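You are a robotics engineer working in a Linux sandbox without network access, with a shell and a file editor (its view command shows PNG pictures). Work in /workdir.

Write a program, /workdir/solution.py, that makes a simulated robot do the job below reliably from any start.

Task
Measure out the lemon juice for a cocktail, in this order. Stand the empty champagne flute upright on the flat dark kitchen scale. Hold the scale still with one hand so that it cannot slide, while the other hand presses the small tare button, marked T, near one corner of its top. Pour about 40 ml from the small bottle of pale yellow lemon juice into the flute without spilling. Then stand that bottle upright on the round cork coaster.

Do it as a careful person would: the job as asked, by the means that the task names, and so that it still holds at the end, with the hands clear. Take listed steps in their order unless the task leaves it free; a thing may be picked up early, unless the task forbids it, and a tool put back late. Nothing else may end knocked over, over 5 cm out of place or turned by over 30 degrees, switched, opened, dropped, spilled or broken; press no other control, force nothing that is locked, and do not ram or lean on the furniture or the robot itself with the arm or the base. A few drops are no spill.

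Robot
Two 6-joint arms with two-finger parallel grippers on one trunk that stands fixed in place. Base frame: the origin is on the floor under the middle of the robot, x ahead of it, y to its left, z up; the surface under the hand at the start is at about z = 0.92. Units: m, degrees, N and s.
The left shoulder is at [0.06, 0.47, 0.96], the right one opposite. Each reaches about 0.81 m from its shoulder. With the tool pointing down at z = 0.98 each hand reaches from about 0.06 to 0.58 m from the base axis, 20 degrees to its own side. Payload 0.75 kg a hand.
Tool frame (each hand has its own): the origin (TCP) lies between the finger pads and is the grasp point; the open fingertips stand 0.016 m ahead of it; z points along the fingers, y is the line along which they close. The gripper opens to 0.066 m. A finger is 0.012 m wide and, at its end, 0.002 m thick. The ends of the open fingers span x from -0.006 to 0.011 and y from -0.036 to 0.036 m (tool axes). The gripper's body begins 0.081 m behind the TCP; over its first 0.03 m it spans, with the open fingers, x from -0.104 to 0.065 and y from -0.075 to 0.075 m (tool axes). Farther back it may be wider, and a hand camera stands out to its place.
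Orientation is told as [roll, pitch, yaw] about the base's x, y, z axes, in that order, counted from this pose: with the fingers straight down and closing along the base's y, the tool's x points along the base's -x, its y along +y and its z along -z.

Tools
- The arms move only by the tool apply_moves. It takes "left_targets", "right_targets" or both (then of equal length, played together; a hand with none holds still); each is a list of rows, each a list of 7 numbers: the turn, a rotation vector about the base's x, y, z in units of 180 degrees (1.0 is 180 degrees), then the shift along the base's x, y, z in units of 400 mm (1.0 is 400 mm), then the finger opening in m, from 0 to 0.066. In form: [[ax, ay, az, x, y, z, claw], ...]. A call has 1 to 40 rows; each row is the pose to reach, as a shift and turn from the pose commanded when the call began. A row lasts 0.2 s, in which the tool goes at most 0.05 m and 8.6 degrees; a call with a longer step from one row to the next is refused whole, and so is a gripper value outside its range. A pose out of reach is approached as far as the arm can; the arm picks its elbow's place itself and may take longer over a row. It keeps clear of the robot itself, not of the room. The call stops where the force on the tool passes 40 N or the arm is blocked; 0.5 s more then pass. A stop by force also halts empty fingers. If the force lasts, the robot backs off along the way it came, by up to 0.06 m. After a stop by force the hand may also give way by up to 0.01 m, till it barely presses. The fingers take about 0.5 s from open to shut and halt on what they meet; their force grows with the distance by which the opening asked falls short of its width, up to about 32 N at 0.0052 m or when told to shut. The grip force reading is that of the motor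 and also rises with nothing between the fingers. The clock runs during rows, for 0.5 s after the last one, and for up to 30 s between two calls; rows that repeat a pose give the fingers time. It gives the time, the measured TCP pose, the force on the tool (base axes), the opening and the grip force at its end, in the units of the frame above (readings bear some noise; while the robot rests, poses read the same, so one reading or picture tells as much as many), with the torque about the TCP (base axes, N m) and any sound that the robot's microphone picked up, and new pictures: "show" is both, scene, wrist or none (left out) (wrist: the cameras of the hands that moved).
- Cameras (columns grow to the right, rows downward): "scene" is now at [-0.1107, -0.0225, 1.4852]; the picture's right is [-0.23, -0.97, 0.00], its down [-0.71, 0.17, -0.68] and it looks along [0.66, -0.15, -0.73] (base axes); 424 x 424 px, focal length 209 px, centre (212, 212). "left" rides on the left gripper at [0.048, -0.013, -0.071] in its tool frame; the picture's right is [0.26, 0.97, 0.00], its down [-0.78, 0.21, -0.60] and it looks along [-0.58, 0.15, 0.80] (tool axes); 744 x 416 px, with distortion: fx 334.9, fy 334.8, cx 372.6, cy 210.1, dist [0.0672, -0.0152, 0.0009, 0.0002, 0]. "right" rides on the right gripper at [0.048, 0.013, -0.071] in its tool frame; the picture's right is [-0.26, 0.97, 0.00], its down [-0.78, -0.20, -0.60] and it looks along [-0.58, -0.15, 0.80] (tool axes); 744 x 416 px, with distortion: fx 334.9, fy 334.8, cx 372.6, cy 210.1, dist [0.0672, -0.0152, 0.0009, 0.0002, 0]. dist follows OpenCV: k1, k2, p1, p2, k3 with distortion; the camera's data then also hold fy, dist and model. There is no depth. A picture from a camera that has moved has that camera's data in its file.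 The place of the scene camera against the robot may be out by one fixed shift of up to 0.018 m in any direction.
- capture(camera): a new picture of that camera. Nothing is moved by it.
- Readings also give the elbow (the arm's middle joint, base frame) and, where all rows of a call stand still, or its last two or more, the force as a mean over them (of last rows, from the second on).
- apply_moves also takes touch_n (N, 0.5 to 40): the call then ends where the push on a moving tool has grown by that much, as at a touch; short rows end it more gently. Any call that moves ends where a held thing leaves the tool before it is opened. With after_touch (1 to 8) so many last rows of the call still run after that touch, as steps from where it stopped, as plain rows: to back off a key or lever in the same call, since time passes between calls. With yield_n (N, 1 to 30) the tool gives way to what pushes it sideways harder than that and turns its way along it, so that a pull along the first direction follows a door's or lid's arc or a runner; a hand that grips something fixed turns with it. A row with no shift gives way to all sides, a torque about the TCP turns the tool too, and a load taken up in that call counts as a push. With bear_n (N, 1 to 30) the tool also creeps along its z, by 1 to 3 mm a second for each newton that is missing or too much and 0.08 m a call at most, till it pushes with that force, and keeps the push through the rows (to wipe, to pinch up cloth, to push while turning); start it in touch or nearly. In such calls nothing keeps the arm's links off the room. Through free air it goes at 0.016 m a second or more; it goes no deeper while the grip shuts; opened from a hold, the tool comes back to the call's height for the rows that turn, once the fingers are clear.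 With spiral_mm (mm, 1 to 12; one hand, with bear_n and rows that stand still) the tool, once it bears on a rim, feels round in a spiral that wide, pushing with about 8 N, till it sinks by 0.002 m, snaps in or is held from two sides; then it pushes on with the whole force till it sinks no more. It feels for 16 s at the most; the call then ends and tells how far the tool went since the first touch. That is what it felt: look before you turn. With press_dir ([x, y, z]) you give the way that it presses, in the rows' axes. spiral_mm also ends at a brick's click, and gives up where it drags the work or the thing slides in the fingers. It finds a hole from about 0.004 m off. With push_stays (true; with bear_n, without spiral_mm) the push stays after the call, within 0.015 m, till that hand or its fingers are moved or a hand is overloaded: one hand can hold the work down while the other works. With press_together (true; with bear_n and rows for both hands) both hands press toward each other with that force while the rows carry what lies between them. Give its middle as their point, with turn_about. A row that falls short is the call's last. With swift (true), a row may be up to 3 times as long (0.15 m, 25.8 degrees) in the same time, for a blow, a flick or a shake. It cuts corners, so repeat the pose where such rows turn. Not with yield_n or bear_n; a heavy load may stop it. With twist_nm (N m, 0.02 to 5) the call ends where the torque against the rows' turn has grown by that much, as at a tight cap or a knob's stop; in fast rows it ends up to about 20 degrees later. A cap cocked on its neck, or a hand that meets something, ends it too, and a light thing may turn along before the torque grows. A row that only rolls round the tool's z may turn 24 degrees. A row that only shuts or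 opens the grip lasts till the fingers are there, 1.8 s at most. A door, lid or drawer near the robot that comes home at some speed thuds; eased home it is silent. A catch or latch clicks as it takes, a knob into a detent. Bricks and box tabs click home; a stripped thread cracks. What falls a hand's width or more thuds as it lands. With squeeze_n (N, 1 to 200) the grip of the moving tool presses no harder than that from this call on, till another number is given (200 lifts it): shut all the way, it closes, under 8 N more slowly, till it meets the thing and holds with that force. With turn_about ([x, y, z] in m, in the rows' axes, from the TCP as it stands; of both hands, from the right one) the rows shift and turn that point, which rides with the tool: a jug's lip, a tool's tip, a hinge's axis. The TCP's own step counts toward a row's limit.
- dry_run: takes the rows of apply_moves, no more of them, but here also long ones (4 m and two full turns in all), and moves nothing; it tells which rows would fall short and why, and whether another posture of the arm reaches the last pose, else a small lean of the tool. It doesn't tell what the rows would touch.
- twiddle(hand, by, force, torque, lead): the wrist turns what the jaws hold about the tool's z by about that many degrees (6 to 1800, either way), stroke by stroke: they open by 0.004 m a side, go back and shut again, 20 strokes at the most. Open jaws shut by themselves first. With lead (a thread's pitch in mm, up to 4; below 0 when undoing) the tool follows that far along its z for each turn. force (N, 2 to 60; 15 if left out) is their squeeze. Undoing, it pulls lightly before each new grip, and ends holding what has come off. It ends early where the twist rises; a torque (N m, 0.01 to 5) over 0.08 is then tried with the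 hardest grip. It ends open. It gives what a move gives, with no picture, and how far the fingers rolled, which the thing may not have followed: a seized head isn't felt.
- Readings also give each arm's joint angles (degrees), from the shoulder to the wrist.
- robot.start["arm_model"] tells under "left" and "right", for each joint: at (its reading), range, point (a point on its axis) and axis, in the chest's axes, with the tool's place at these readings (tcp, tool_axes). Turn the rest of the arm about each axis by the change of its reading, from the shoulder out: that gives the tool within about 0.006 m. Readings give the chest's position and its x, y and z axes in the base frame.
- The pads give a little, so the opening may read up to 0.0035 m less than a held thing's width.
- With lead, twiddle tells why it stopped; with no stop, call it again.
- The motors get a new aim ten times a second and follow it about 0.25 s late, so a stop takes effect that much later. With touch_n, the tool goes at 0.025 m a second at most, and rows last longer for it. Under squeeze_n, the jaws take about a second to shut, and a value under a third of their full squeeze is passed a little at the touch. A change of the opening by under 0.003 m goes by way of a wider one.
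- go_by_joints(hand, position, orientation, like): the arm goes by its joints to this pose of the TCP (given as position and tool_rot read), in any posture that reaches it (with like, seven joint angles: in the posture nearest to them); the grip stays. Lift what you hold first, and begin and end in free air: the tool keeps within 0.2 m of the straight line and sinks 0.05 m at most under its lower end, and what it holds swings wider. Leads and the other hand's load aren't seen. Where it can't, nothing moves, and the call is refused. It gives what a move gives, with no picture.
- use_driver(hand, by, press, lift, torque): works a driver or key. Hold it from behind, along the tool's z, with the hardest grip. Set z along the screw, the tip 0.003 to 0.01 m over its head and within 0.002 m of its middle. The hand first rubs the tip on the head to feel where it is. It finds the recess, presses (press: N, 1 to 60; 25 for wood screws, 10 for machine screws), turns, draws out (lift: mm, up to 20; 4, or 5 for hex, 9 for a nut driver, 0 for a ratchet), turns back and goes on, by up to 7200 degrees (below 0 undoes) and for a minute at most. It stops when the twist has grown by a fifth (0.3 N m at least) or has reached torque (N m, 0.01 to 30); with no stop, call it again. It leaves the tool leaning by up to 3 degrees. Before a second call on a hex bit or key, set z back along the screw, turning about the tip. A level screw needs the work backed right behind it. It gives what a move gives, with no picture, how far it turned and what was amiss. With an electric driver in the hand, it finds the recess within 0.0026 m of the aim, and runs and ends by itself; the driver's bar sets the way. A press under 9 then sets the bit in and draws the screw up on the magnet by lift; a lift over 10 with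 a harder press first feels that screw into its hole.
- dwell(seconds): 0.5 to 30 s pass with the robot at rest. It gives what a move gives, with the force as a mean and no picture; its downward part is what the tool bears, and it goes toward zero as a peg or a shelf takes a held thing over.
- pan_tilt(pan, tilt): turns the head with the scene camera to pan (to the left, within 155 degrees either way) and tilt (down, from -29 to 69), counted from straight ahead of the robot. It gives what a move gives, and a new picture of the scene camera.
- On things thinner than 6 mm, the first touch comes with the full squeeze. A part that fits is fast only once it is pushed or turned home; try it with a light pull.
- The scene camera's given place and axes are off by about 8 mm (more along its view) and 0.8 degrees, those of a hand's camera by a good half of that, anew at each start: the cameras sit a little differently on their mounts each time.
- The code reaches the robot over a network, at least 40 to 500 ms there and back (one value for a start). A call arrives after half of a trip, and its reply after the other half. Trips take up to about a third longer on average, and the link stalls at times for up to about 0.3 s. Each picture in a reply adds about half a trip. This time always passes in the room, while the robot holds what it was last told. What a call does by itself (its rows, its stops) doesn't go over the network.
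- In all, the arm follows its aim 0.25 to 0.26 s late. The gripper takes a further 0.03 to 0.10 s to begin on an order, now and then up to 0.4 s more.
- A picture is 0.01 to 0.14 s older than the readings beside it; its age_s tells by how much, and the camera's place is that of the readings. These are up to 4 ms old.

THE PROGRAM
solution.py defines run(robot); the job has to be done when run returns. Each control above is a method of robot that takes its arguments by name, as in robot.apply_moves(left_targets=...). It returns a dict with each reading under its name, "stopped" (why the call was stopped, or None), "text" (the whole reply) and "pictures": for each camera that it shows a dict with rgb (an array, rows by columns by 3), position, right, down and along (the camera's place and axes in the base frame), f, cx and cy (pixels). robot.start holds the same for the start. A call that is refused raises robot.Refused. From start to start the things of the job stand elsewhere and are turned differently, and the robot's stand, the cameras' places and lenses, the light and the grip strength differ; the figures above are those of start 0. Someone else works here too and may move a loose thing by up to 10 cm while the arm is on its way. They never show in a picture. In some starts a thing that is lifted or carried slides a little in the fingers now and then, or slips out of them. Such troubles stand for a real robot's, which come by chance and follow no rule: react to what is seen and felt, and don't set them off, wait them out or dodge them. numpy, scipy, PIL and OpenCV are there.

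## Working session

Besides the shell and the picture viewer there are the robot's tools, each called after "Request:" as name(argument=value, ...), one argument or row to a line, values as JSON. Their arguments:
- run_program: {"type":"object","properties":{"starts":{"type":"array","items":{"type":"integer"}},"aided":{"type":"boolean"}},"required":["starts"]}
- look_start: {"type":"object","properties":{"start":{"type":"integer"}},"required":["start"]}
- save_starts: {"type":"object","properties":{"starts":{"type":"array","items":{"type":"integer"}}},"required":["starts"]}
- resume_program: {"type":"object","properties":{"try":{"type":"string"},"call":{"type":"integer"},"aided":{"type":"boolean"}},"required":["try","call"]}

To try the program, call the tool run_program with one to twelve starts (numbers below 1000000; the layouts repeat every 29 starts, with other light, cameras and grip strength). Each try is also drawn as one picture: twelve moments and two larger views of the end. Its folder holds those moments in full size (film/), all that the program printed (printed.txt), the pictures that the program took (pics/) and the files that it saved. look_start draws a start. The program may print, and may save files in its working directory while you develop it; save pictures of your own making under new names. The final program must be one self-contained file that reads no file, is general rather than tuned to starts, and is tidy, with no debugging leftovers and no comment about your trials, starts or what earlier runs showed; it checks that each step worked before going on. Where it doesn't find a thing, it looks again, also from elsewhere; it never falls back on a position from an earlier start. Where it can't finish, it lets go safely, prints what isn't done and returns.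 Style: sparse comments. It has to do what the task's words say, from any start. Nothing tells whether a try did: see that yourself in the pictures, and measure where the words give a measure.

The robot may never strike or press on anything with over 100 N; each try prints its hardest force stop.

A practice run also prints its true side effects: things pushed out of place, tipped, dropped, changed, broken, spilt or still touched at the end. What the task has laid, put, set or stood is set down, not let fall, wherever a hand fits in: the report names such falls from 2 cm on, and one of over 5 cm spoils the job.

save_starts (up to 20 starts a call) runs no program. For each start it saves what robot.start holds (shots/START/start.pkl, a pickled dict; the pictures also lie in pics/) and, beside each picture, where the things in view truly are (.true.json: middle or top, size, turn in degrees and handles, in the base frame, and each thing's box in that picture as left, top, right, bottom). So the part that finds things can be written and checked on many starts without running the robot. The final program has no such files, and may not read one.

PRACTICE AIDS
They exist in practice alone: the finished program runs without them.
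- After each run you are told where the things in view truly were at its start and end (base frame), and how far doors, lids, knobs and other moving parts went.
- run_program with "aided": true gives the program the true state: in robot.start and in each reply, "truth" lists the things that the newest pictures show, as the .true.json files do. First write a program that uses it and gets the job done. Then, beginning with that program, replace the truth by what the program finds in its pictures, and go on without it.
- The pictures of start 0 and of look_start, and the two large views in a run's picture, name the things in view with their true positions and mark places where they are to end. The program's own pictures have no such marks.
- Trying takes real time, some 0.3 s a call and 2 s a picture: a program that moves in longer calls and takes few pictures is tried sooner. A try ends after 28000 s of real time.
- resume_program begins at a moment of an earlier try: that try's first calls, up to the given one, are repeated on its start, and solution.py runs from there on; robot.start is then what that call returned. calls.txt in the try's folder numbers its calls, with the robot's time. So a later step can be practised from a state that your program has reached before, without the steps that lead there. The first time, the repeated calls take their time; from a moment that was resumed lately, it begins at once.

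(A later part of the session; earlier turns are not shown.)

View /workdir/v/a.png

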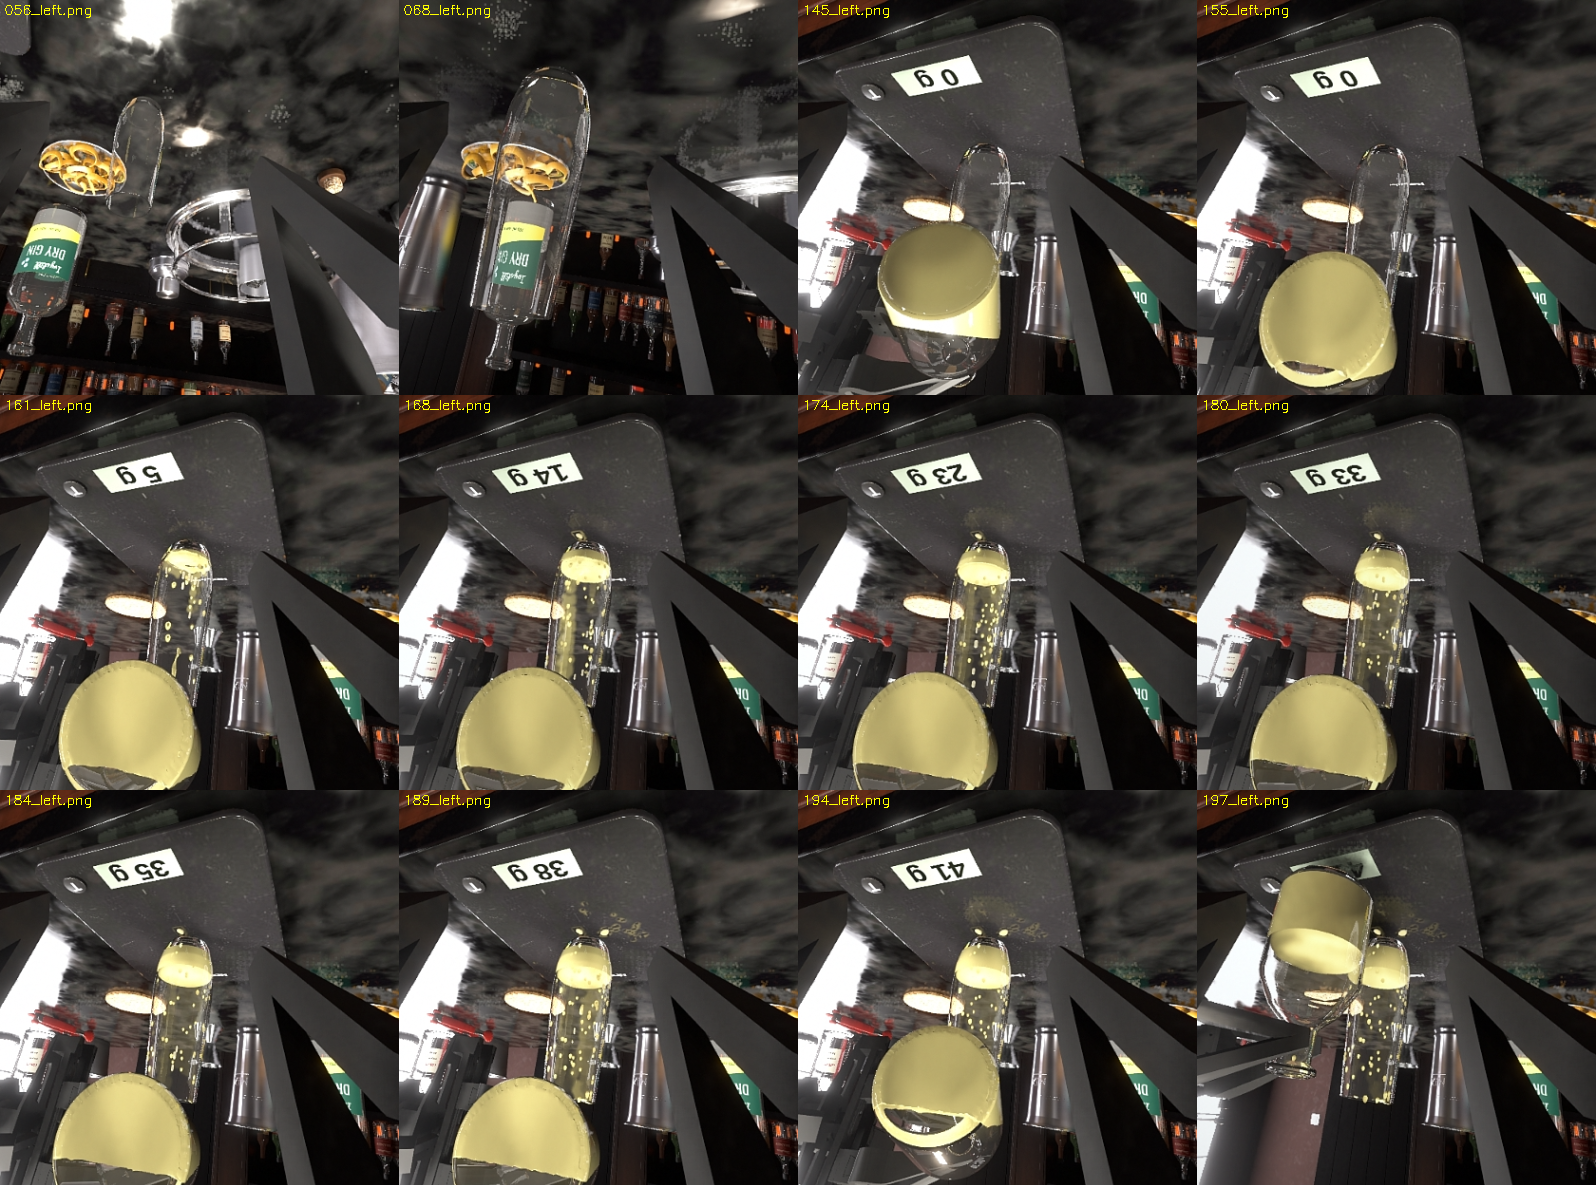

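```bash
cd /workdir && sed -n 1,480p solution.py
```

```text
"""Stands a flute on a kitchen scale, tares it, pours 40 ml of lemon juice and parks the bottle."""
from contextlib import suppress
from functools import cached_property
from itertools import product

import cv2
import numpy as np
from scipy.optimize import least_squares
from scipy.spatial.transform import Rotation

TABLE = 0.92
SCALE_TOP = TABLE + 0.018
UP = np.array([0.0, 0.0, 1.0])
DEG = np.pi / 180
OPEN = 0.066


class Trouble(Exception):
    """A step that could not be done."""


# ---------------------------------------------------------------- geometry

def unit(v):
    return v / (np.linalg.norm(v, axis=-1, keepdims=True) + 1e-12)


def turn(vector):
    return Rotation.from_rotvec(vector).as_matrix()


def turn_of(matrix):
    return Rotation.from_matrix(matrix).as_rotvec()


def about(axis, angle):
    """Rotation matrices about coordinate axis 0, 1 or 2."""
    angle = np.asarray(angle, float)
    i, j = (axis + 1) % 3, (axis + 2) % 3
    out = np.zeros(angle.shape + (3, 3))
    out[..., axis, axis] = 1
    out[..., i, i] = out[..., j, j] = np.cos(angle)
    out[..., j, i] = np.sin(angle)
    out[..., i, j] = -np.sin(angle)
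    return out


def apply(matrix, vector):
    return np.einsum('...ij,...j->...i', matrix, vector)


def wrap(angle):
    return (angle + np.pi) % (2 * np.pi) - np.pi


def azimuth(v):
    return np.arctan2(v[..., 1], v[..., 0])


def level(angle):
    return np.stack([np.cos(angle), np.sin(angle), 0 * angle], -1)


def gap(a, b):
    """Horizontal distance."""
    return np.linalg.norm(np.asarray(a)[..., :2] - np.asarray(b)[..., :2], axis=-1)


def lattice(*axes):
    return np.stack(np.meshgrid(*axes, indexing='ij'), -1).reshape(-1, len(axes))


def span(half, step):
    count = int(round(half / step))
    return np.arange(-count, count + 1) * step


TOOL_AHEAD = about(1, np.pi / 2)
TOOL_DOWN = about(1, np.pi)


def attitude(heading, dip, roll=0.0):
    """Tool axes for fingers that point along heading, dipped below the horizontal."""
    return about(2, heading) @ about(1, dip) @ about(0, roll) @ TOOL_AHEAD


def blend(keys, count):
    """Poses (position, axes) from each key pose to the next, the first one included."""
    yield keys[0]
    for (position, axes), (goal, goal_axes) in zip(keys, keys[1:]):
        twist = turn_of(goal_axes @ np.swapaxes(axes, -1, -2))
        for share in np.arange(1, count + 1) / count:
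            yield position + share * (goal - position), turn(share * twist) @ axes


def short_of(value, wish):
    """A cost that rises from nothing at the wish to one at zero."""
    return np.maximum(1 - value / wish, 0) ** 2


def rounded_box(centre, size, radius, step):
    """Points and tangents round a flat rectangle, counter-clockwise."""
    points, tangents = [], []
    for side in range(4):
        out, along = level(side * np.pi / 2), level((side + 1) * np.pi / 2)
        depth, half = size[side % 2] / 2, size[1 - side % 2] / 2 - radius
        for s in span(half - step / 2, step):
            points.append(out * depth + along * s)
            tangents.append(along)
        for a in np.arange(step / radius / 2, np.pi / 2, step / radius):
            points.append(out * (depth - radius + radius * np.cos(a)) + along * (half + radius * np.sin(a)))
            tangents.append(along * np.cos(a) - out * np.sin(a))
    return np.array(points) + centre, np.array(tangents)


class Kinematics:
    """A shoulder, an elbow and a spherical wrist, sized from the robot's own arm model."""
    JOINTS = [0, 1, 3, 4, 5, 6]

    def __init__(self, start, side):
        model = start['arm_model'][side]
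        point, axis = np.array(model['point']), np.array(model['axis'])
        upper, fore, hand = point[3] - point[1], point[5] - point[3], model['tcp'] - point[5]
        self.shoulder = point[1] + start['chest position']
        self.upper, self.fore, self.hand = np.linalg.norm([upper, fore, hand], axis=1)
        self.sign = np.sign([axis[0, 2], 1, 1, axis[4] @ fore, 1, axis[6] @ hand])
        self.home = self.angles(model['at'])
        self.kink = np.arctan2(upper @ level(self.home[0]), upper[2]) - self.home[1]
        self.limits = np.sort(np.radians(model['range'])[self.JOINTS] * self.sign[:, None]).T

    def angles(self, reading):
        return np.radians(reading)[self.JOINTS] * self.sign

    def elbow(self, q):
        lean = q[..., 1] + self.kink
        return self.shoulder + self.upper * (np.sin(lean)[..., None] * level(q[..., 0]) + np.cos(lean)[..., None] * UP)

    def wrist(self, position, axes):
        return position - self.hand * axes[..., 2] - self.shoulder

    def forward(self, q):
        fore = about(2, q[..., 0]) @ about(1, q[..., 1] + q[..., 2] - np.pi / 2)
        hand = fore @ about(0, q[..., 3]) @ about(1, q[..., 4]) @ about(0, q[..., 5])
        return self.elbow(q) + self.fore * fore[..., 0] + self.hand * hand[..., 0], hand @ TOOL_AHEAD

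    def inverse(self, position, axes, near=None):
        """Joint angles, and how far they are inside the limits (negative: out of reach)."""
        wrist = self.wrist(position, axes)
        reach = np.linalg.norm(wrist, axis=-1)
        slope = np.arcsin(wrist[..., 2] / reach)
        at_shoulder = np.arccos(np.clip((self.upper ** 2 + reach ** 2 - self.fore ** 2) / (2 * self.upper * reach), -1, 1))
        at_wrist = np.arccos(np.clip((self.fore ** 2 + reach ** 2 - self.upper ** 2) / (2 * self.fore * reach), -1, 1))
        swing, lift, droop = azimuth(wrist), np.pi / 2 - slope - at_shoulder - self.kink, at_wrist - slope
        m = np.swapaxes(about(2, swing) @ about(1, droop), -1, -2) @ axes @ TOOL_AHEAD.T
        q = np.stack([swing, lift, droop + np.pi / 2 - lift, np.arctan2(m[..., 1, 0], -m[..., 2, 0]),
                      np.arccos(np.clip(m[..., 0, 0], -1, 1)), np.arctan2(m[..., 0, 1], m[..., 0, 2])], -1)
        flipped = q.copy()
        flipped[..., 3:] = wrap(q[..., 3:] * [1, -1, 1] + [np.pi, 0, np.pi])
        roll = 0 if near is None else near[..., 3]
        q = np.where((abs(flipped[..., 3] - roll) < abs(q[..., 3] - roll))[..., None], flipped, q)
        margin = np.minimum(q - self.limits[0], self.limits[1] - q).min(-1)
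        return q, np.minimum(margin, (self.upper + self.fore - reach) * 15)


# ---------------------------------------------------------------- pictures

def sample(image, pixels):
    """Bilinear lookup; zero outside the picture."""
    flat = np.clip(pixels, -9, 9999).reshape(-1, 2).astype(np.float32)
    padded = np.vstack([flat, np.zeros((-len(flat) % 1024, 2), np.float32)]).reshape(-1, 1024, 2)
    out = cv2.remap(image, padded, None, cv2.INTER_LINEAR, borderMode=cv2.BORDER_CONSTANT)
    return out.reshape((-1,) + image.shape[2:])[:len(flat)].reshape(pixels.shape[:-1] + image.shape[2:])


def blur(image, sigma):
    return cv2.GaussianBlur(image, (0, 0), sigma)


def slopes(image):
    return np.dstack([cv2.Sobel(image, cv2.CV_32F, 1, 0), cv2.Sobel(image, cv2.CV_32F, 0, 1)]) / 8


def doubled(v, floor=1e-6):
    """A direction with its angle doubled, so that both senses agree; weak vectors fade out."""
    x, y = v[..., 0], v[..., 1]
    return np.stack([x * x - y * y, 2 * x * y], -1) / (x * x + y * y + floor ** 2)[..., None]


def across(v):
    return unit(v[..., ::-1] * [1, -1])


class View:
    """A picture, with the camera's axes (columns) and place in the base frame."""

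    def __init__(self, picture):
        self.rgb = picture['rgb']
        self.focal = np.array([picture['f'], picture.get('fy', picture['f'])])
        self.centre = np.array([picture['cx'], picture['cy']])
        self.lens = np.array(picture.get('dist', np.zeros(5)), float)
        self.axes = Rotation.from_matrix(np.array([picture[k] for k in ('right', 'down', 'along')]).T).as_matrix()
        self.place = np.array(picture['position'], float)
        self.clear = np.ones(self.rgb.shape[:2], np.float32)

    @cached_property
    def grey(self):
        return self.rgb.astype(np.float32).mean(2)

    @cached_property
    def gradient(self):
        return slopes(blur(np.log(self.grey + 15), 0.8))

    @cached_property
    def lines(self):
        """Direction of thin, sharp lines, as glass shows them."""
        light = np.log(self.grey + 25)
        return doubled(slopes(blur(light, 0.6) - blur(light, 2.5)), 0.025).astype(np.float32)

    @cached_property
    def pale(self):
        """How much a pixel looks like lit juice or cork, 0 to 1."""
        red, green, blue = np.moveaxis(self.rgb.astype(np.float32), 2, 0)
        bright = np.minimum(red, green)
        warm = np.clip((bright - blue) / 20, 0, 1)
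        return np.maximum(np.clip((bright - 70) / 50, 0, 1) * warm, 0.85 * np.clip((bright - 190) / 40, 0, 1))

    def pixels(self, local):
        k1, k2, p1, p2 = self.lens[:4]
        depth = np.maximum(local[..., 2], 1e-4)
        x, y = local[..., 0] / depth, local[..., 1] / depth
        r2 = np.minimum(x * x + y * y, 2.5)
        gain = 1 + k1 * r2 + k2 * r2 * r2
        return np.stack([x * gain + 2 * p1 * x * y + p2 * (r2 + 2 * x * x),
                         y * gain + 2 * p2 * x * y + p1 * (r2 + 2 * y * y)], -1) * self.focal + self.centre

    def project(self, points):
        return self.pixels((points - self.place) @ self.axes)

    def sees(self, points):
        return sample(self.clear, self.project(points)) > 0.99

    def blank(self, centres, radii, within=np.inf):
        """Rules out what is hidden by those of the balls that are nearer than within."""
        for centre, radius in zip(centres, radii):
            distance = np.linalg.norm(centre - self.place)
            if distance < within:
                middle = np.clip(self.project(centre), -999, 999).round().astype(int).tolist()
                cv2.circle(self.clear, middle, int(1.2 * radius * self.focal[0] / distance + 2), 0, -1)


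def snap(project, x, points, tangents, respond, spread, reaches):
    """Moves the pose x until the model's edges lie on the picture's.

    Returns the pose, each point's support from 0 to 1, and the information that the edges gave.
    """
    for reach in reaches:
        at = project(x, points)
        normal = across(project(x, points + 1e-4 * tangents) - at)
        offsets = span(reach, 0.25)
        strength = respond(at[:, None] + offsets[:, None] * normal[:, None], normal[:, None])
        best = (strength * np.exp(-0.5 * (offsets / reach) ** 2)).argmax(1)
        target = at + offsets[best, None] * normal
        trust = np.clip(strength[np.arange(len(best)), best], 0, 1)
        for _ in range(4):
            miss, *moved = [((project(x + step, points) - target) * normal).sum(1)
                            for step in np.vstack([0 * x, 1e-5 * np.eye(len(x))])]
            jacobian = (np.array(moved) - miss) / 1e-5
            weighted = jacobian * trust / (1 + (4 * miss / reach) ** 2)
            information = weighted @ jacobian.T
            x = x - np.linalg.solve(information + np.diag(spread ** -2.0), weighted @ miss + x / spread ** 2)
    return x, trust * (abs(miss) < 1), information


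# ---------------------------------------------------------------- the fingers

# Corners of one shut finger in the tool frame, and the straight edges between them.
FINGER = np.array([[8.1, 0, 17.2], [-1.8, 0, 17.0], [-23.5, 5.8, -43.5], [18.5, 6.1, -38.5], [1.8, 1.7, -0.5],
                   [-14.4, 6.1, -46.5], [10.1, 6.5, -44.5], [8.0, 1.8, 17.2], [19.3, 25.8, -38.5]]) / 1000
FINGER_EDGES = [(0, 1), (1, 2), (0, 3), (4, 5), (4, 6), (7, 8)]


def finger_corners(width):
    return [(FINGER + [0, width / 2, 0]) * [1, side, 1] for side in (-1, 1)]


def fit_mount(views, axes, place):
    """Turn and shift of a hand camera on its mount, from the open fingers' edges in several pictures."""
    edges = [(corners[a], corners[b], 6 if b == 1 else 18) for corners in finger_corners(OPEN) for a, b in FINGER_EDGES]
    points = np.vstack([a + np.linspace(0.12, 0.9, n)[:, None] * (b - a) for a, b, n in edges])
    tangents = np.vstack([[unit(b - a)] * n for a, b, n in edges])
    lasting = np.mean([doubled(v.gradient, 0.02) for v in views], 0).astype(np.float32)
    contrast = np.median([np.linalg.norm(v.gradient, axis=2) for v in views], 0).astype(np.float32)
    pixels = views[0].pixels
    shifts = lattice(*[span(0.018, 0.0012)] * 3)
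    normal = doubled(across(pixels((points + 1e-4 * tangents - place) @ axes) - pixels((points - place) @ axes)))[::3]
    found = sample(blur(lasting, 3), pixels((points[::3] - place - shifts[:, None]) @ axes))
    x = np.r_[0, 0, 0, shifts[(found * normal).sum((1, 2)).argmax()]]

    def respond(at, normal):
        return sample(contrast, at) / 0.03 * np.clip((sample(lasting, at) * doubled(normal)).sum(-1), 0, 1)

    x, support, information = snap(lambda x, p: pixels((p - place - x[3:]) @ turn(x[:3]) @ axes), x, points, tangents,
                                   respond, np.array([0.004] * 3 + [0.01] * 3), (8, 6, 4, 3, 2))
    return x, information * (support.mean() > 0.3)


def finger_mask(view, axes, place, width):
    mask = np.ones(view.rgb.shape[:2], np.uint8)
    for corners in finger_corners(width):
        inner, far, tip, outer = view.pixels((corners[[1, 2, 7, 8]] - place) @ axes)
        wedge = [inner, tip, outer, tip + 8 * (outer - tip), inner + 8 * (far - inner), far]
        cv2.fillPoly(mask, [np.round(wedge).astype(np.int32)], 0)
    return cv2.erode(mask, np.ones((11, 11), np.uint8)).astype(np.float32)


# ---------------------------------------------------------------- the scale

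# The scale's own frame: on its top, x to the reader's right, y away from the reader.
DISPLAY, DISPLAY_SIZE = np.array([0, -0.0855, 0]), (0.061, 0.0248)
BUTTON = np.array([0.055, -0.086, 0.002])
HOLD_SPOT = np.array([-0.058, -0.088, 0])
PAN = np.array([0, 0.018, 0])
SCALE_SIZE = (0.169, 0.219)


class Scale:
    def __init__(self, origin, axes, quality=0.0, information=None):
        self.origin, self.axes, self.quality, self.information = origin, axes, quality, information
        self.yaw = azimuth(axes[:, 0])

    def at(self, local):
        return self.origin + local @ self.axes.T

    def covers(self, points, margin=0.0):
        return (abs((points - self.origin) @ self.axes)[..., :2] < np.array(SCALE_SIZE) / 2 + margin).all(-1)

    def corners(self, centre, size):
        return self.at(centre + lattice([-0.5, 0.5], [-0.5, 0.5], [0]) * [*size, 0])

    def flat(self):
        return Scale(np.r_[self.origin[:2], SCALE_TOP], about(2, self.yaw), self.quality)


def scale_edges(step, badge=False):
    """Points and tangents of the top's outline and of its bright patches, and which are the latter."""
    parts = [rounded_box(0, SCALE_SIZE, 0.018, step), rounded_box(DISPLAY, DISPLAY_SIZE, 0.0005, step / 2)]
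    if badge:
        parts.append(rounded_box([0, 0.0915, 0], (0.044, 0.01), 0.002, step))
    points, tangents = (np.vstack(column) for column in zip(*parts))
    return points, tangents, np.arange(len(points)) >= len(parts[0][0])


def search_scale(view, centre, half, yaws, keep=3, step=0.003):
    """The best matches of the scale's top in the picture, laid flat onto the counter."""
    reach = int(0.145 / step)
    xs, ys = (centre[i] + span(half[i] + reach * step, step) for i in (0, 1))
    at = view.project(np.dstack([*np.meshgrid(xs, ys), np.full((len(ys), len(xs)), SCALE_TOP)]))
    seen = cv2.erode(sample(view.clear, at), np.ones((5, 5))) > 0.99
    g = slopes(blur(sample(np.log(blur(view.grey, 0.6) + 15), at), 0.7)) * seen[..., None]
    features = np.dstack([g / np.sqrt((g * g).sum(2, keepdims=True) + 0.12 ** 2), doubled(g, 0.04)]).astype(np.float32)
    points, tangents, bright = scale_edges(step, badge=True)
    matches = []
    for yaw in yaws:
        axes = about(2, yaw)
        outward = across((tangents @ axes.T)[:, :2])
        cells = np.round((points @ axes.T)[:, :2] / step).astype(int) + reach
        pattern = np.zeros((2 * reach + 1, 2 * reach + 1, 4), np.float32)
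        expected = np.c_[-0.7 * outward * bright[:, None], doubled(outward) * ~bright[:, None]]
        np.add.at(pattern, (cells[:, 1], cells[:, 0]), expected)
        score = cv2.matchTemplate(features, blur(pattern, 0.8), cv2.TM_CCORR) / len(points)
        row, column = np.unravel_index(score.argmax(), score.shape)
        matches.append(Scale(np.array([xs[column + reach], ys[row + reach], SCALE_TOP]), axes, float(score.max())))
    return sorted(matches, key=lambda match: -match.quality)[:keep]


def fit_scale(view, guess, loose=False):
    """The scale's pose from its edges; loose while the camera's own pose is still uncertain."""
    points, tangents, bright = scale_edges(0.004)
    spread = np.array([0.06, 0.06, 0.1, 0.03, 0.03, 0.015] if loose else [0.003, 0.003, 0.1, 0.03, 0.03, 0.001])

    def respond(at, normal):
        g = sample(view.gradient, at)
        rise = (g * normal).sum(-1)
        strength = np.where(bright[:, None], rise, abs(rise)) - abs((g * across(normal)).sum(-1))
        return strength / 0.06 * (sample(view.clear, at).min(1, keepdims=True) > 0.99)

    x, support, information = snap(lambda x, p: view.project(guess.at(p @ turn(x[:3]).T + x[3:])), np.zeros(6),
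                                   points, tangents, respond, spread, (7, 5, 3, 2, 2))
    quality = 0.6 * support[~bright].mean() + 0.4 * support[bright].mean()
    return Scale(guess.at(x[3:]), guess.axes @ turn(x[:3]), quality, information)


def find_scale(view, guess, shift, twist, loose=False):
    yaws = guess.yaw + span(twist, 1.5 * DEG)
    guesses = search_scale(view, guess.origin, (shift, shift), yaws) + [guess]
    return max((fit_scale(view, g, loose) for g in guesses), key=lambda scale: scale.quality)


# ---------------------------------------------------------------- round things

class Round:
    """A body of revolution; the profile gives (height, radius) in mm."""

    def __init__(self, profile):
        self.heights, self.radii = np.array(profile, float).T / 1000
        self.height, self.radius = self.heights[-1], self.radii.max()

    def radius_at(self, height):
        return np.interp(height, self.heights, self.radii)

    def outline(self, eye, count, grow=0.0):
        """Curves seen from eyes (n, 3) in the body's frame: both sides, the rim's far and near arcs, the foot's near arc."""
        h = np.linspace(0.03, 0.98, count) * self.height
        r, lean = self.radius_at(h) + grow, (self.radius_at(h + 0.002) - self.radius_at(h - 0.002)) / 0.004
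        toward = azimuth(eye)[:, None]
        graze = np.arccos(np.clip((r - lean * (h - eye[:, 2:])) / gap(eye, [0, 0])[:, None], -0.95, 0.95))
        arc = np.linspace(-1.2, 1.2, max(count // 3, 5))
        sides = [r[:, None] * level(toward + side * graze) + h[:, None] * UP for side in (-1, 1)]
        rims = [(self.radii[-1] + grow) * level(toward + arc + side) + (self.height + grow / 2) * UP for side in (np.pi, 0)]
        return sides + rims + [(self.radii[0] + grow) * level(toward + arc) - grow / 2 * UP]

    def traces(self, view, feet, axes, count, grow=0.0):
        eye = apply(np.swapaxes(axes, -1, -2), view.place - feet)
        into = np.swapaxes(axes, -1, -2) @ view.axes
        return [view.pixels((curve - eye[:, None]) @ into) for curve in self.outline(eye, count, grow)]

    def balls(self):
        """Heights and radii of balls that cover the body."""
        heights = np.linspace(0.02, self.height - 0.01, 6)
        return heights, self.radius_at(heights)

    def line_score(self, view, feet, fine, axes=np.eye(3)):
        """How well the picture's lines follow the outline, and the share of the outline in view."""
        count = 36 if fine else 18
        lines = np.dstack([blur(view.lines, 1.3 if fine else 2.0) * view.clear[..., None], view.clear])
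        sums, seen = [], []
        for trace in self.traces(view, feet, axes, count, -0.0008):
            found = sample(lines, trace)
            sums.append(-(found[..., :2] * doubled(np.gradient(trace, axis=1))).sum((1, 2)))
            seen.append(found[..., 2].sum(1))
        sides = 0.5 * (sums[0] + sums[1]) + np.minimum(sums[0], sums[1])
        return (sides + sum(sums[2:])) / (3 * count), sum(seen) / (3 * count)

    def pale_score(self, view, feet, fine):
        """How much paler it is just inside the outline than just outside, and the share of the outline in view."""
        image = np.dstack([view.pale, view.clear])
        scores, seen = [], []
        coarse = max(1, np.linalg.norm(feet[0] - view.place) / view.focal[0] / 0.0018)
        for margin in coarse * np.array([0.001, 0.002, 0.004] if fine else [0.004]):
            traces = (self.traces(view, feet, np.eye(3), 6, grow) for grow in (-margin, margin))
            inside, outside = (sample(image, np.concatenate(t[:3] + t[4:], 1)) for t in traces)
            seen.append(inside[..., 1] * outside[..., 1])
            scores.append((inside[..., 0] - outside[..., 0]) * seen[-1])
        return np.mean(scores, (0, 2)), np.mean(seen, (0, 2))


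FLUTE = Round([(0, 17.5), (7, 21.5), (25, 25.2), (45, 26.3), (80, 25.3), (143, 21.5)])
BOTTLE = Round([(0, 28), (3, 30.2), (64, 30.2), (70, 28.5), (83, 19), (93, 10), (113, 9.8), (115, 13), (118, 13)])
COASTER = Round([(0, 50), (6, 50)])
COUNTER = lattice(np.arange(0.27, 0.82, 0.0035), np.arange(-0.55, 0.55, 0.0035), [TABLE])


def bottle_score(poured):
    """Scores the bottle by its glass and, except against the pale coaster, by its juice."""
    juice = Round([(0, 27), (5, 29.3), (max(59 - 0.37 * poured, 20), 29.3)])

    def score(view, feet, fine):
        lines, seen = BOTTLE.line_score(view, feet, fine)
        both = np.mean([(lines, seen), juice.pale_score(view, feet, fine)], 0)
        return np.where(feet[:, 2] > TABLE, [1.25 * lines, seen], both)

    return score


class Thing:
    """A round thing: where its foot is, and what the pictures so far say for each place on the counter."""

    def __init__(self, name, body, score, enough, range_error=0.0007):
        self.name, self.body, self.score, self.enough = name, body, score, enough
        self.foot, self.range_error = None, range_error
```

```bash
cd /workdir && sed -n 481,960p solution.py
```

```text
        self.forget()

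    def forget(self):
        self.seen, self.doubt, self.votes = False, 0.01 ** 2 * np.eye(2), np.zeros((2, len(COUNTER)))

    def refine(self, foot, view):
        """Weighs a new sighting against the place so far; a low view tells little about distance."""
        sight = unit(foot + self.body.height / 2 * UP - view.place)
        error = unit(sight[:2]) * self.range_error / max(sight[2] ** 2, 0.04)
        least = 0.0015 ** 2 * np.eye(2)
        doubt = self.doubt + least
        gain = doubt @ np.linalg.inv(doubt + least + np.outer(error, error))
        self.foot = self.foot + np.r_[gain @ (foot - self.foot)[:2], 0]
        self.seen, self.doubt = True, doubt - gain @ doubt

    def vote(self, view, places):
        shown = np.flatnonzero(view.sees(places + self.body.height / 3 * UP))
        for first in range(0, len(shown), 6000):
            some = shown[first:first + 6000]
            self.votes[:, some] += self.score(view, places[some], False)

    def likeliest(self, places, allowed):
        return places[(self.votes[0] / (self.votes[1] + 0.7) - ~allowed).argmax()]

    def match(self, views, near, half):
        """The place near the given one that suits the views best, and each view's score for it."""
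        for reach, step, fine in ((half, 0.002, False), (0.004, 0.0005, True)):
            feet = near + lattice(span(reach, step), span(reach, step), [0])
            scores, seen = np.moveaxis([self.score(view, feet, fine) for view in views], 1, 0)
            best = (scores.sum(0) / (seen.sum(0) + 0.3)).argmax()
            near = feet[best]
        return near, scores[:, best] / np.maximum(seen[:, best], 0.5)

    def distance(self, points):
        offset = points - self.foot
        return np.hypot(np.maximum(gap(offset, [0, 0]) - self.body.radius, 0), np.maximum(offset[..., 2] - self.body.height, 0))


# ---------------------------------------------------------------- an arm

def hand_balls(width, side):
    """Balls (x, y, z, radius) in the tool frame that cover the hand; the first four are the finger ends."""
    finger = [(0.003, 0.002, 0.009, 0.008), (0.001, 0.007, -0.012, 0.012), (0, 0.015, -0.035, 0.02), (0, 0.018, -0.062, 0.025)]
    fingers = [(x, sign * (y + width / 2), z, r) for x, y, z, r in finger for sign in (-1, 1)]
    body = [(0, -0.052, -0.095, 0.03), (0, 0, -0.1, 0.035), (0, 0.052, -0.095, 0.03), (-0.05, 0, -0.11, 0.027),
            (-0.083, 0, -0.1, 0.031), (0.048, -0.013 * side, -0.088, 0.021), (0, 0, -0.15, 0.038), (0, 0, -0.2, 0.04)]
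    return np.array(fingers + body)


class Arm:
    """One arm. Angles and poses are true ones: the readings corrected by the calibration."""
    PLAY = np.array([0.15, 0.8, 0.38, 0.12, 0.22, 0.12]) * DEG
    MOST_SAG = np.array([0.6, 2.0, 2.0, 0.8, 1.5, 0.8]) * DEG
    STIFFNESS = np.array([200, 200, 200, 60, 60, 60])

    def __init__(self, robot, name, report):
        self.robot, self.name, self.side, self.report = robot, name, 1 if name == 'left' else -1, report
        self.kin = Kinematics(robot.start, name)
        self.offset, self.mount = np.zeros(6), np.zeros(6)
        self.grip = OPEN
        self.held = self.held_foot = self.held_axes = self.held_width = None
        self.update(robot.start)
        position, axes = self.read_pose
        self.first_view = View(robot.start['pictures'][name])
        self.given_camera = axes.T @ self.first_view.axes, axes.T @ (self.first_view.place - position)
        self.aim = self.read.copy()
        self.sag = np.array([0, -0.4, -0.5, 0, 0.2, 0]) * DEG

    def update(self, reply):
        self.read = self.kin.angles(reply[self.name + '_joint angles'])
        self.read_pose = (np.array(reply[self.name + '_position']),
                          Rotation.from_euler('xyz', reply[self.name + '_tool_rot'], degrees=True).as_matrix() @ TOOL_DOWN)
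        self.width, self.time = reply[self.name + '_width'], reply['t']

    @property
    def q(self):
        return self.read + self.offset

    @property
    def pose(self):
        return self.corrected(self.read, self.read_pose, self.offset)

    @property
    def load(self):
        """The held thing's foot and axes."""
        position, axes = self.pose
        return position + axes @ self.held_foot, axes @ self.held_axes

    def lost_load(self):
        return self.held and self.width < self.held_width - 0.008

    def corrected(self, read, read_pose, offset):
        positions, axes = self.kin.forward(np.array([read, read + offset]))
        return read_pose[0] + positions[1] - positions[0], axes[1] @ axes[0].T @ read_pose[1]

    def camera(self, mount=None):
        """The camera's axes and place in the tool frame."""
        mount = self.mount if mount is None else mount
        return turn(mount[:3]) @ self.given_camera[0], self.given_camera[1] + mount[3:]

    def view(self):
        view = View(self.robot.capture(camera=self.name)['pictures'][self.name])
        view.taken = self.read, self.read_pose, self.width
        return self.locate(view)

    def locate(self, view):
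        position, axes = self.corrected(*view.taken[:2], self.offset)
        camera_axes, camera_place = self.camera()
        view.axes, view.place = axes @ camera_axes, position + axes @ camera_place
        view.clear = finger_mask(view, camera_axes, camera_place, view.taken[2])
        return view

    def balls(self, q, width=None):
        """Centres (..., n, 3) and radii of balls that cover the hand and the forearm."""
        hand = hand_balls(self.width if width is None else width, self.side)
        position, axes = self.kin.forward(q)
        centres = position[..., None, :] + hand[:, :3] @ np.swapaxes(axes, -1, -2)
        wrist, elbow = centres[..., -1:, :], self.kin.elbow(q)[..., None, :]
        forearm = wrist + np.linspace(0.17, 1, 6)[:, None] * (elbow - wrist)
        return np.concatenate([centres, forearm], -2), np.r_[hand[:, 3], [0.037] * 6]

    def all_balls(self, q):
        """The same with the load."""
        centres, radii = self.balls(q)
        if not self.held:
            return centres, radii
        heights, sizes = self.held.body.balls()
        position, axes = self.kin.forward(q)
        load = position[..., None, :] + (self.held_foot + heights[:, None] * self.held_axes[:, 2]) @ np.swapaxes(axes, -1, -2)
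        return np.concatenate([centres, load], -2), np.r_[radii, sizes]

    def straight(self, *keys):
        """The joint path that takes the tool straight from pose to pose."""
        path, keys = [self.q], [self.pose, *keys]
        for a, b in zip(keys, keys[1:]):
            count = int(max(np.linalg.norm(b[0] - a[0]) / 0.01, np.linalg.norm(turn_of(b[1] @ a[1].T)) / (3 * DEG))) + 1
            for position, axes in list(blend([a, b], count))[1:]:
                q, margin = self.kin.inverse(position, axes, path[-1])
                if margin < 0:
                    raise Trouble(f'the {self.name} arm cannot reach far enough')
                path.append(q)
        return np.array(path[1:])

    def follow(self, path, speed=0.03, hold=1, free=True):
        """Runs through a joint path at so many metres a row, leading each joint by its friction."""
        path = np.vstack([self.q, np.reshape(path, (-1, 6))])
        count = int(np.linalg.norm(np.diff(path, axis=0), axis=1).max() / (0.5 * DEG)) + 4
        knots = np.arange(len(path))
        path = np.stack([np.interp(np.linspace(0, knots[-1], knots[-1] * count + 1), knots, joint) for joint in path.T], 1)
        lead = np.clip((self.aim - self.read - self.sag) / self.PLAY, -1, 1)
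        aims = [self.aim]
        for before, q in zip(path, path[1:]):
            lead = np.clip(lead + (q - before) / (0.05 * DEG), -1, 1)
            aims.append(q - self.offset + self.sag + self.PLAY * lead)
        self.send(np.array(aims), speed, hold)
        if free:
            lag = self.aim - self.read - self.PLAY * lead
            self.sag += 0.75 * (abs(lead) > 0.99) * (np.clip(lag, -self.MOST_SAG, self.MOST_SAG) - self.sag)

    def send(self, aims, speed, hold, **options):
        positions, axes = self.kin.forward(aims)
        shift = np.linalg.norm(np.diff(positions, axis=0), axis=1)
        twist = np.linalg.norm(turn_of(axes[1:] @ np.swapaxes(axes[:-1], 1, 2)), axis=1)
        effort = np.maximum.reduce([shift, 0.3 * twist, 0.2 * abs(np.diff(aims, axis=0)).max(1)])
        length = np.r_[0, np.cumsum(effort + 1e-9)]
        count = int(1.2 * length[-1] / speed) + 1
        time = np.arange(count + 1) / count
        marks = length[-1] * (time - 0.2 * np.sin(2 * np.pi * time) / (2 * np.pi))
        stops = np.stack([np.interp(marks, length, joint) for joint in aims.T], 1)
        stops = np.vstack([stops, np.repeat(aims[-1:], hold, 0)])
        for first in range(0, len(stops) - 1, 40):
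            positions, axes = self.kin.forward(stops[first:first + 41])
            rows = np.c_[turn_of(axes[1:] @ axes[0].T) / np.pi, (positions[1:] - positions[0]) / 0.4]
            reply = self.robot.apply_moves(**{self.name + '_targets': [[*row, self.grip] for row in rows.tolist()]}, **options)
            self.report(reply)
            if reply['stopped'] or self.lost_load():
                self.aim = self.read + self.sag
                raise Trouble(f"the {self.name} arm had to stop: {reply['stopped'] or 'its grip is empty'}")
        self.aim = aims[-1].copy()

    def move(self, position, axes=None, speed=0.015, within=None, **options):
        """Goes straight to a pose and, if asked, corrects what friction left."""
        axes = self.pose[1] if axes is None else axes
        self.follow(self.straight((position, axes)), speed, **options)
        for _ in range(3 if within else 0):
            if np.linalg.norm(self.pose[0] - position) < within:
                break
            self.follow(self.straight((position, axes)), 0.02, hold=2)

    def push(self, point, newtons):
        """Leans on a point of the tool, straight down, by setting each joint's aim ahead as far as its torque asks."""
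        positions, axes = self.kin.forward(self.q + 1e-4 * np.vstack([np.zeros(6), np.eye(6)]))
        heights = (positions + axes @ point)[:, 2]
        self.send(np.array([self.aim, self.aim - newtons * (heights[1:] - heights[0]) / 1e-4 / self.STIFFNESS]), 0.008, 2)

    def wait(self, seconds):
        self.report(self.robot.dwell(seconds=seconds))

    def fingers(self, width, rows=3, **options):
        self.grip = width
        self.send(np.array([self.aim, self.aim]), 1.0, rows, **options)


def calibrate(sightings, mounts, guess):
    """Joint offsets and camera mounts of the arms, from views of the scale; returns its pose and the views' misfits."""
    arms = list(mounts)
    spread = np.r_[np.tile([0.015, 0.015, 0.015, 0.03, 0.04, 0.07] + [0.007] * 3 + [0.006] * 3, len(arms)), 0.03, 0.03, 0.1]
    noise = np.diag(np.array([0.003] * 3 + [0.0008] * 3) ** 2)
    terms = []
    for arm, view, seen in sightings:
        covariance = np.linalg.inv(seen.information + np.eye(6)) + noise
        terms.append((arm, view, view.axes.T @ seen.axes, view.axes.T @ (seen.origin - view.place),
                      np.linalg.cholesky(np.linalg.inv(covariance)).T))
    roots = {arm: np.linalg.cholesky(information + 1e-6 * np.eye(6)).T / 2 for arm, (_, information) in mounts.items()}

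    def unpack(x):
        own = {arm: np.split(x[12 * i:12 * i + 12], 2) for i, arm in enumerate(arms)}
        return own, Scale(guess.origin + [x[-3], x[-2], 0], about(2, guess.yaw + x[-1]))

    def misfits(x):
        own, scale = unpack(x)
        out = []
        for arm, view, axes_seen, origin_seen, weight in terms:
            position, axes = arm.corrected(*view.taken[:2], own[arm][0])
            camera_axes, camera_place = arm.camera(own[arm][1])
            origin = position + axes @ (camera_place + camera_axes @ origin_seen)
            twist = turn_of(scale.axes.T @ axes @ camera_axes @ axes_seen)
            out.append(weight @ np.r_[twist, (origin - scale.origin) @ scale.axes])
        return np.array(out)

    def residuals(x, trust):
        own = unpack(x)[0]
        return np.concatenate([(misfits(x) * trust[:, None]).ravel(), x / spread]
                              + [roots[arm] @ (own[arm][1] - mounts[arm][0]) for arm in arms])

    x, trust = np.zeros(len(spread)), np.ones(len(terms))
    for _ in range(5):
        x = least_squares(residuals, x, x_scale=spread, args=(trust,), max_nfev=3).x
        misfit = np.linalg.norm(misfits(x), axis=1)
        trust = 1 / np.sqrt(1 + (misfit / 4) ** 2)
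    own, scale = unpack(x)
    for arm in arms:
        arm.offset, arm.mount = own[arm]
    return scale, misfit


# ---------------------------------------------------------------- the display

# Ink of the display's signs, 0 to f, in 15 rows of 8.
GLYPHS = {
    '0': '026a952018ffec514ec67d927e813cb38e612bd49e612bd49e612bd48e612cd46d824db34cc8bf7117defa2001465200000000000000000000000000',
    '1': '0027730014cfd4003bcdd400354bd400102bd400002bd400002ad400002ad400002bd411148ef8644befedb524444431000000000000000000000000',
    '2': '0268863129edbb725cb67ba345314cb411017ea20016dd51016de71114de61012cf821117fe988748ddccc9334444431000000000000000000000000',
    '3': '0268863129edca726ca67ba445315bb410139d81003aeb410148aa7312224aa458624bc57ba8afb448bdec5112566300000100000000000000000000',
    '4': '000157410016dc61004cfc61018cbc6204b88b6129937b616c528c62ac99de959bbbdfc733338d8300016a4100013311000000000000000000000000',
    '5': '268888613dfddc814db322104e9221104ecbc9315efddea236523bd5011019e647412ae56ec79fb228dffc4001354200000000000000000000000000',
    '6': '0148863115decb723cd779616d9344217d9897429eecbc849fb56bb68e8129d77c933cd649b9bfa3249ceb4101355200000000000000000000000000',
    '7': '378899846ceeefd545667dc410017e710003cc300018e710103dd300107f910001af610012ce400113bb300102431000000000000000000000000000',
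    '8': '0258852129fdbc724fc56bb45d923cc34a969f9126defc512ce77b837f8129d58e712ad57da67ec338cced5012455200000000000000000000000000',
    '9': '0157742029edca515eb57b827e713ab47d723bc45ca69fc54accddc414565ab414524ca23a98ce6127bdd72002353100000000000000000000000000',
    'g': '00000000000000000134323217dd9ab55ee99ee69f824bd6ae6129d6ad6129d69e724be67dc8afe639ddbcd614654ad549857dc34added7114787411',
}
TEXT_SIZE, TEXT_WIDTH = 0.0216, 0.0514
DIGIT_WIDTH, UNIT_WIDTH = 0.556, 0.889


def normalised(patches):
    return unit(patches - patches.mean(-1, keepdims=True))


def display_cells(view, scale, digits):
    """The ink in each sign's cell, the unit's last, if the number has so many digits; for several small shifts."""
    width = digits * DIGIT_WIDTH + UNIT_WIDTH
    size = min(TEXT_SIZE, TEXT_WIDTH / width)
    middles = np.r_[(np.arange(digits) + 0.5) * DIGIT_WIDTH, width - 0.31] - width / 2
    cell = lattice(np.linspace(0.45, -0.45, 15), np.linspace(-0.25, 0.25, 8), [0])[:, [1, 0, 2]]
    shifts = lattice(span(0.0012, 0.0003), span(0.0009, 0.0003), [0])
    points = DISPLAY + shifts[:, None, None] + size * (middles[:, None, None] * [1, 0, 0] + cell)
    return normalised(-sample(blur(view.grey, 0.5), view.project(scale.at(points))))


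def fit_display(view, scale):
    points, tangents = rounded_box(0, DISPLAY_SIZE, 0.0005, 0.002)

    def placed(x):
        axes = scale.axes @ about(2, x[2])
        return Scale(scale.at(DISPLAY + [x[0], x[1], 0]) - axes @ DISPLAY, axes)

    def respond(at, normal):
        return (sample(view.gradient, at) * normal).sum(-1) / 0.06

    return placed(snap(lambda x, p: view.project(placed(x).at(p + DISPLAY)), np.zeros(3), points, tangents, respond,
                       np.array([0.01, 0.01, 0.05]), (6, 4, 2, 2))[0])


def read_display(view, scale):
    """The grams shown, or None if they are not legible."""
    signs = list(GLYPHS)
    glyphs = normalised(np.array([[int(ink, 16) for ink in GLYPHS[sign]] for sign in signs], float))
    scale, best, grams = fit_display(view, scale), 0.8, None
    for digits in (1, 2, 3, 4):
        likeness = display_cells(view, scale, digits) @ glyphs.T
        likeness = likeness[likeness.max(2).sum(1).argmax()]
        text, worst = ''.join(signs[i] for i in likeness.argmax(1)), likeness.max(1).min()
        if text[:-1].isdigit() and text[-1] == 'g' and worst > best:
            best, grams = worst, int(text[:-1])
    return grams


# ---------------------------------------------------------------- finding the way

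def cheapest(arm, cost):
    if not np.isfinite(cost).any():
        raise Trouble(f'the {arm.name} arm finds no free way')
    return cost.argmin()


class Bar:
    """Both arms and what is known of the counter."""

    def __init__(self, robot):
        self.robot = robot
        self.left, self.right = self.arms = Arm(robot, 'left', self.report), Arm(robot, 'right', self.report)
        self.flute = Thing('flute', FLUTE, FLUTE.line_score, 0.28, range_error=0.002)
        self.bottle = Thing('bottle', BOTTLE, bottle_score(0), 0.27)
        self.coaster = Thing('coaster', COASTER, COASTER.pale_score, 0.5)
        self.scale, self.head_error = None, np.zeros(3)

    def report(self, reply):
        for arm in self.arms:
            arm.update(reply)

    def other(self, arm):
        return self.left if arm is self.right else self.right

    def glassware(self):
        """What stands on the counter at a known place."""
        held = self.left.held, self.right.held
        return [thing for thing in (self.flute, self.bottle) if thing.foot is not None and thing not in held]

    def room(self, arm, q, width=None, touch=None, shun=()):
        """Least distance from the arm and its load to anything but what it is meant to touch.

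        shun lists postures that the other arm is about to take.
        """
        other = self.other(arm)
        centres, radii = arm.balls(q, width)
        lost = self.flute.foot is None or self.bottle.foot is None
        above = centres[..., 2] - radii - TABLE - (FLUTE.height + 0.005 if lost else 0.02)
        gaps = [(1 if lost else 2) * above[..., 8 if isinstance(touch, Scale) else 0:].min(-1)]
        if arm.held:
            centres, radii = arm.all_balls(q)
        gaps += [(thing.distance(centres) - radii).min(-1) for thing in self.glassware() if thing is not touch]
        for theirs, sizes in map(other.all_balls, [other.q, *shun]):
            gaps.append((np.linalg.norm(centres[..., None, :] - theirs, axis=-1) - radii[:, None] - sizes).min((-1, -2)) - 0.01)
        return np.min(gaps, 0)

    def strain(self, arm, keys, here=False, **options):
        """The cost of each of many ways through key poses; least if well within reach and clear of things."""
        count = len(keys[-1][0])
        keys = [(np.broadcast_to(position, (count, 3)), np.broadcast_to(axes, (count, 3, 3)))
                for position, axes in [arm.pose] * here + keys]
        q, costs = arm.q if here else None, []
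        for step, (position, axes) in enumerate(blend(keys, 6)):
            before, (q, margin) = q, arm.kin.inverse(position, axes, q)
            if step or not here:
                room, folded = self.room(arm, q, **options), gap(arm.kin.wrist(position, axes), [0, 0])
                cost = (6 * short_of(margin, 0.35) + 12 * short_of(room, 0.05) + 25 * short_of(folded, 0.25)
                        + 8 * short_of(abs(q[:, 4]), 25 * DEG) + (8 * (q - before)[:, 3] ** 2 if step else 0))
                costs.append(np.where((margin > 0.04) & (room > 0.002) & (folded > 0.08), cost, np.inf))
        return np.max(costs, 0)

    def travel(self, arm, goal):
        """Takes an empty hand to these joint angles, by a way that keeps well off everything."""
        def stops(q):
            position, axes = arm.kin.forward(q)
            back = -level(azimuth(axes[:, 2] - 0.01 * axes[:, 0]))
            shifts = [lift * UP + away * back for lift, away in ((0, 0.07), (0.06, 0.03), (0.12, 0.05), (0.18, 0.1))]
            raised, margin = arm.kin.inverse(position + shifts, np.array([axes] * 4), q)
            return [q, *raised[margin > 0.1]]

        shares = np.linspace(0, 1, 14)[:, None]
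        routes = [[arm.q, a, middle, b, goal]
                  for a, b in product(stops(arm.q), stops(goal)) for middle in ((a + b) / 2, arm.kin.home)]
        paths = np.array([np.vstack([a + shares * (b - a) for a, b in zip(route, route[1:])]) for route in routes])
        room = np.array([self.room(arm, path) for path in paths])
        steps = np.linalg.norm(np.diff(arm.kin.forward(paths)[0], axis=1), axis=2)
        clear = room.min(1) > min(0.01, room[0, 0] - 0.003, room[0, -1] - 0.003)
        cost = (steps * (1 + 25 * short_of(room[:, 1:], 0.06))).sum(1)
        arm.follow(routes[cheapest(arm, np.where(clear, cost, np.inf))][1:], 0.04, hold=2)

    def reach(self, arm, position, axes):
        self.travel(arm, arm.kin.inverse(position, axes)[0])

    def park(self, arm):
        if abs(arm.q - arm.kin.home).max() > 10 * DEG:
            self.travel(arm, arm.kin.home)

    def hidden(self, arm, positions, axes, points, blocker):
        """The share of the points that the camera would miss from each pose, with the other arm in the posture blocker."""
        camera_axes, camera_place = arm.camera()
        window = cv2.erode(finger_mask(arm.first_view, camera_axes, camera_place, OPEN), np.ones((25, 25)), borderValue=0)
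        eyes = positions + apply(axes, camera_place)
        rays = points - eyes[:, None]
        centres, radii = self.other(arm).all_balls(blocker)
        for thing in self.glassware():
            if thing.distance(points).min() > 0.03:
                heights, sizes = thing.body.balls()
                centres, radii = np.r_[centres, thing.foot + heights[:, None] * UP], np.r_[radii, sizes]
        offsets = (centres - eyes[:, None])[:, :, None]
        along = np.clip((offsets * rays[:, None]).sum(-1) / (rays ** 2).sum(-1)[:, None], 0, 1)
        free = (np.linalg.norm(offsets - along[..., None] * rays[:, None], axis=-1) > radii[:, None]).all(1)
        return 1 - (sample(window, arm.first_view.pixels(rays @ axes @ camera_axes)) * free).mean(1)

    def look(self, arm, target, distance, dip, swing=0, roll=0, sight=26, show=(), shun=()):
        """A picture of the target from about this distance, dip and swing off the line from the shoulder (degrees).

        sight is the angle from the fingers at which the target is to appear; show lists (points, weight) to keep in view.
        """
        change = lattice(span(60, 10), span(32, 8), np.arange(0, 0.9, 0.12), span(6, 6) if show else [0])
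        heading = azimuth(target - arm.kin.shoulder) + (swing + change[:, 0]) * DEG
        axes = attitude(heading, (dip + change[:, 1]) * DEG, roll * DEG)
        sight = (sight + change[:, 3]) * DEG
        line = unit(np.c_[-np.sin(sight), 0.12 * arm.side + 0 * sight, np.cos(sight)])
        positions = target - apply(axes, arm.camera()[1] + distance * np.exp(change[:, 2:3]) * line)
        cost = ((change / [18, 12, 0.2, 8]) ** 2).sum(1) + self.strain(arm, [(positions, axes)], shun=shun)
        for points, weight in show:
            cost += weight * self.hidden(arm, positions, axes, points, shun[-1] if len(shun) else self.other(arm).q)
        best = cheapest(arm, cost)
        self.reach(arm, positions[best], axes[best])
        return arm.view()

    def look_at(self, arm, thing, foot, swing=0, **options):
        body = thing.body
        ring = level(np.arange(6) * np.pi / 3)
        edge = foot + np.vstack([h * UP + body.radius_at(h) * ring for h in (0, body.height / 2)])
        return self.look(arm, foot + body.height / 2 * UP, 0.25, 70, swing, show=[(edge, 12)], **options)

    def overview(self, pan, tilt):
        """A picture from the head, with the arms and their loads blanked out."""
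        reply = self.robot.pan_tilt(pan=pan, tilt=tilt)
        self.report(reply)
        view = View(reply['pictures']['scene'])
        view.place += self.head_error
        for arm in self.arms:
            view.blank(*arm.all_balls(arm.q))
        return view

    # ------------------------------------------------------------ finding things

    def survey(self):
        """Finds the scale and calibrates both arms on it, then finds the other things."""
        stances = [(0.3, 72, 0, 0), (0.34, 56, -25, -20), (0.28, 88, -22, 20), (0.38, 46, 0, 0),
                   (0.33, 60, 25, 20), (0.27, 88, 22, -20), (0.3, 70, 0, 0)]
        for pan, tilt in ((0, 45), (-15, 40), (15, 50)):
            guess = search_scale(self.overview(pan, tilt), (0.48, 0), (0.25, 0.4), np.arange(0, 360, 4) * DEG)[0]
            if guess.quality < 0.3:
                continue
            sightings, mounts = [], {}
            for arm in self.arms:
                show = [(guess.corners(DISPLAY, DISPLAY_SIZE), 8), (guess.corners(0, SCALE_SIZE), 4)]
                views = [self.look(arm, guess.origin, *stance, sight=21, show=show) for stance in stances]
                self.park(arm)
                mounts[arm] = fit_mount(views, *arm.given_camera)
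                arm.mount = mounts[arm][0]
                sightings += [(arm, view, find_scale(arm.locate(view), guess, 0.06, 9 * DEG, loose=True)) for view in views]
            scale, misfit = calibrate(sightings, mounts, guess)
            sightings = [(arm, view, fit_scale(arm.locate(view), scale, loose=True)) for arm, view, _ in sightings]
            scale, misfit = calibrate(sightings, mounts, scale)
            good = (misfit < 8) & (np.array([seen.quality for *_, seen in sightings]) > 0.4)
            if good.reshape(2, -1).sum(1).min() >= 5:
                self.scale = scale
                for thing, (arm, view, _) in product((self.coaster, self.bottle, self.flute), sightings[::2]):
                    thing.vote(arm.locate(view), self.resting(thing, COUNTER))
                return
        raise Trouble('the scale was not found')

    def find_things(self):
        """Looks at whatever has not been seen since it was last disturbed."""
        for arm, thing in ((self.right, self.coaster), (self.right, self.bottle), (self.left, self.flute)):
```

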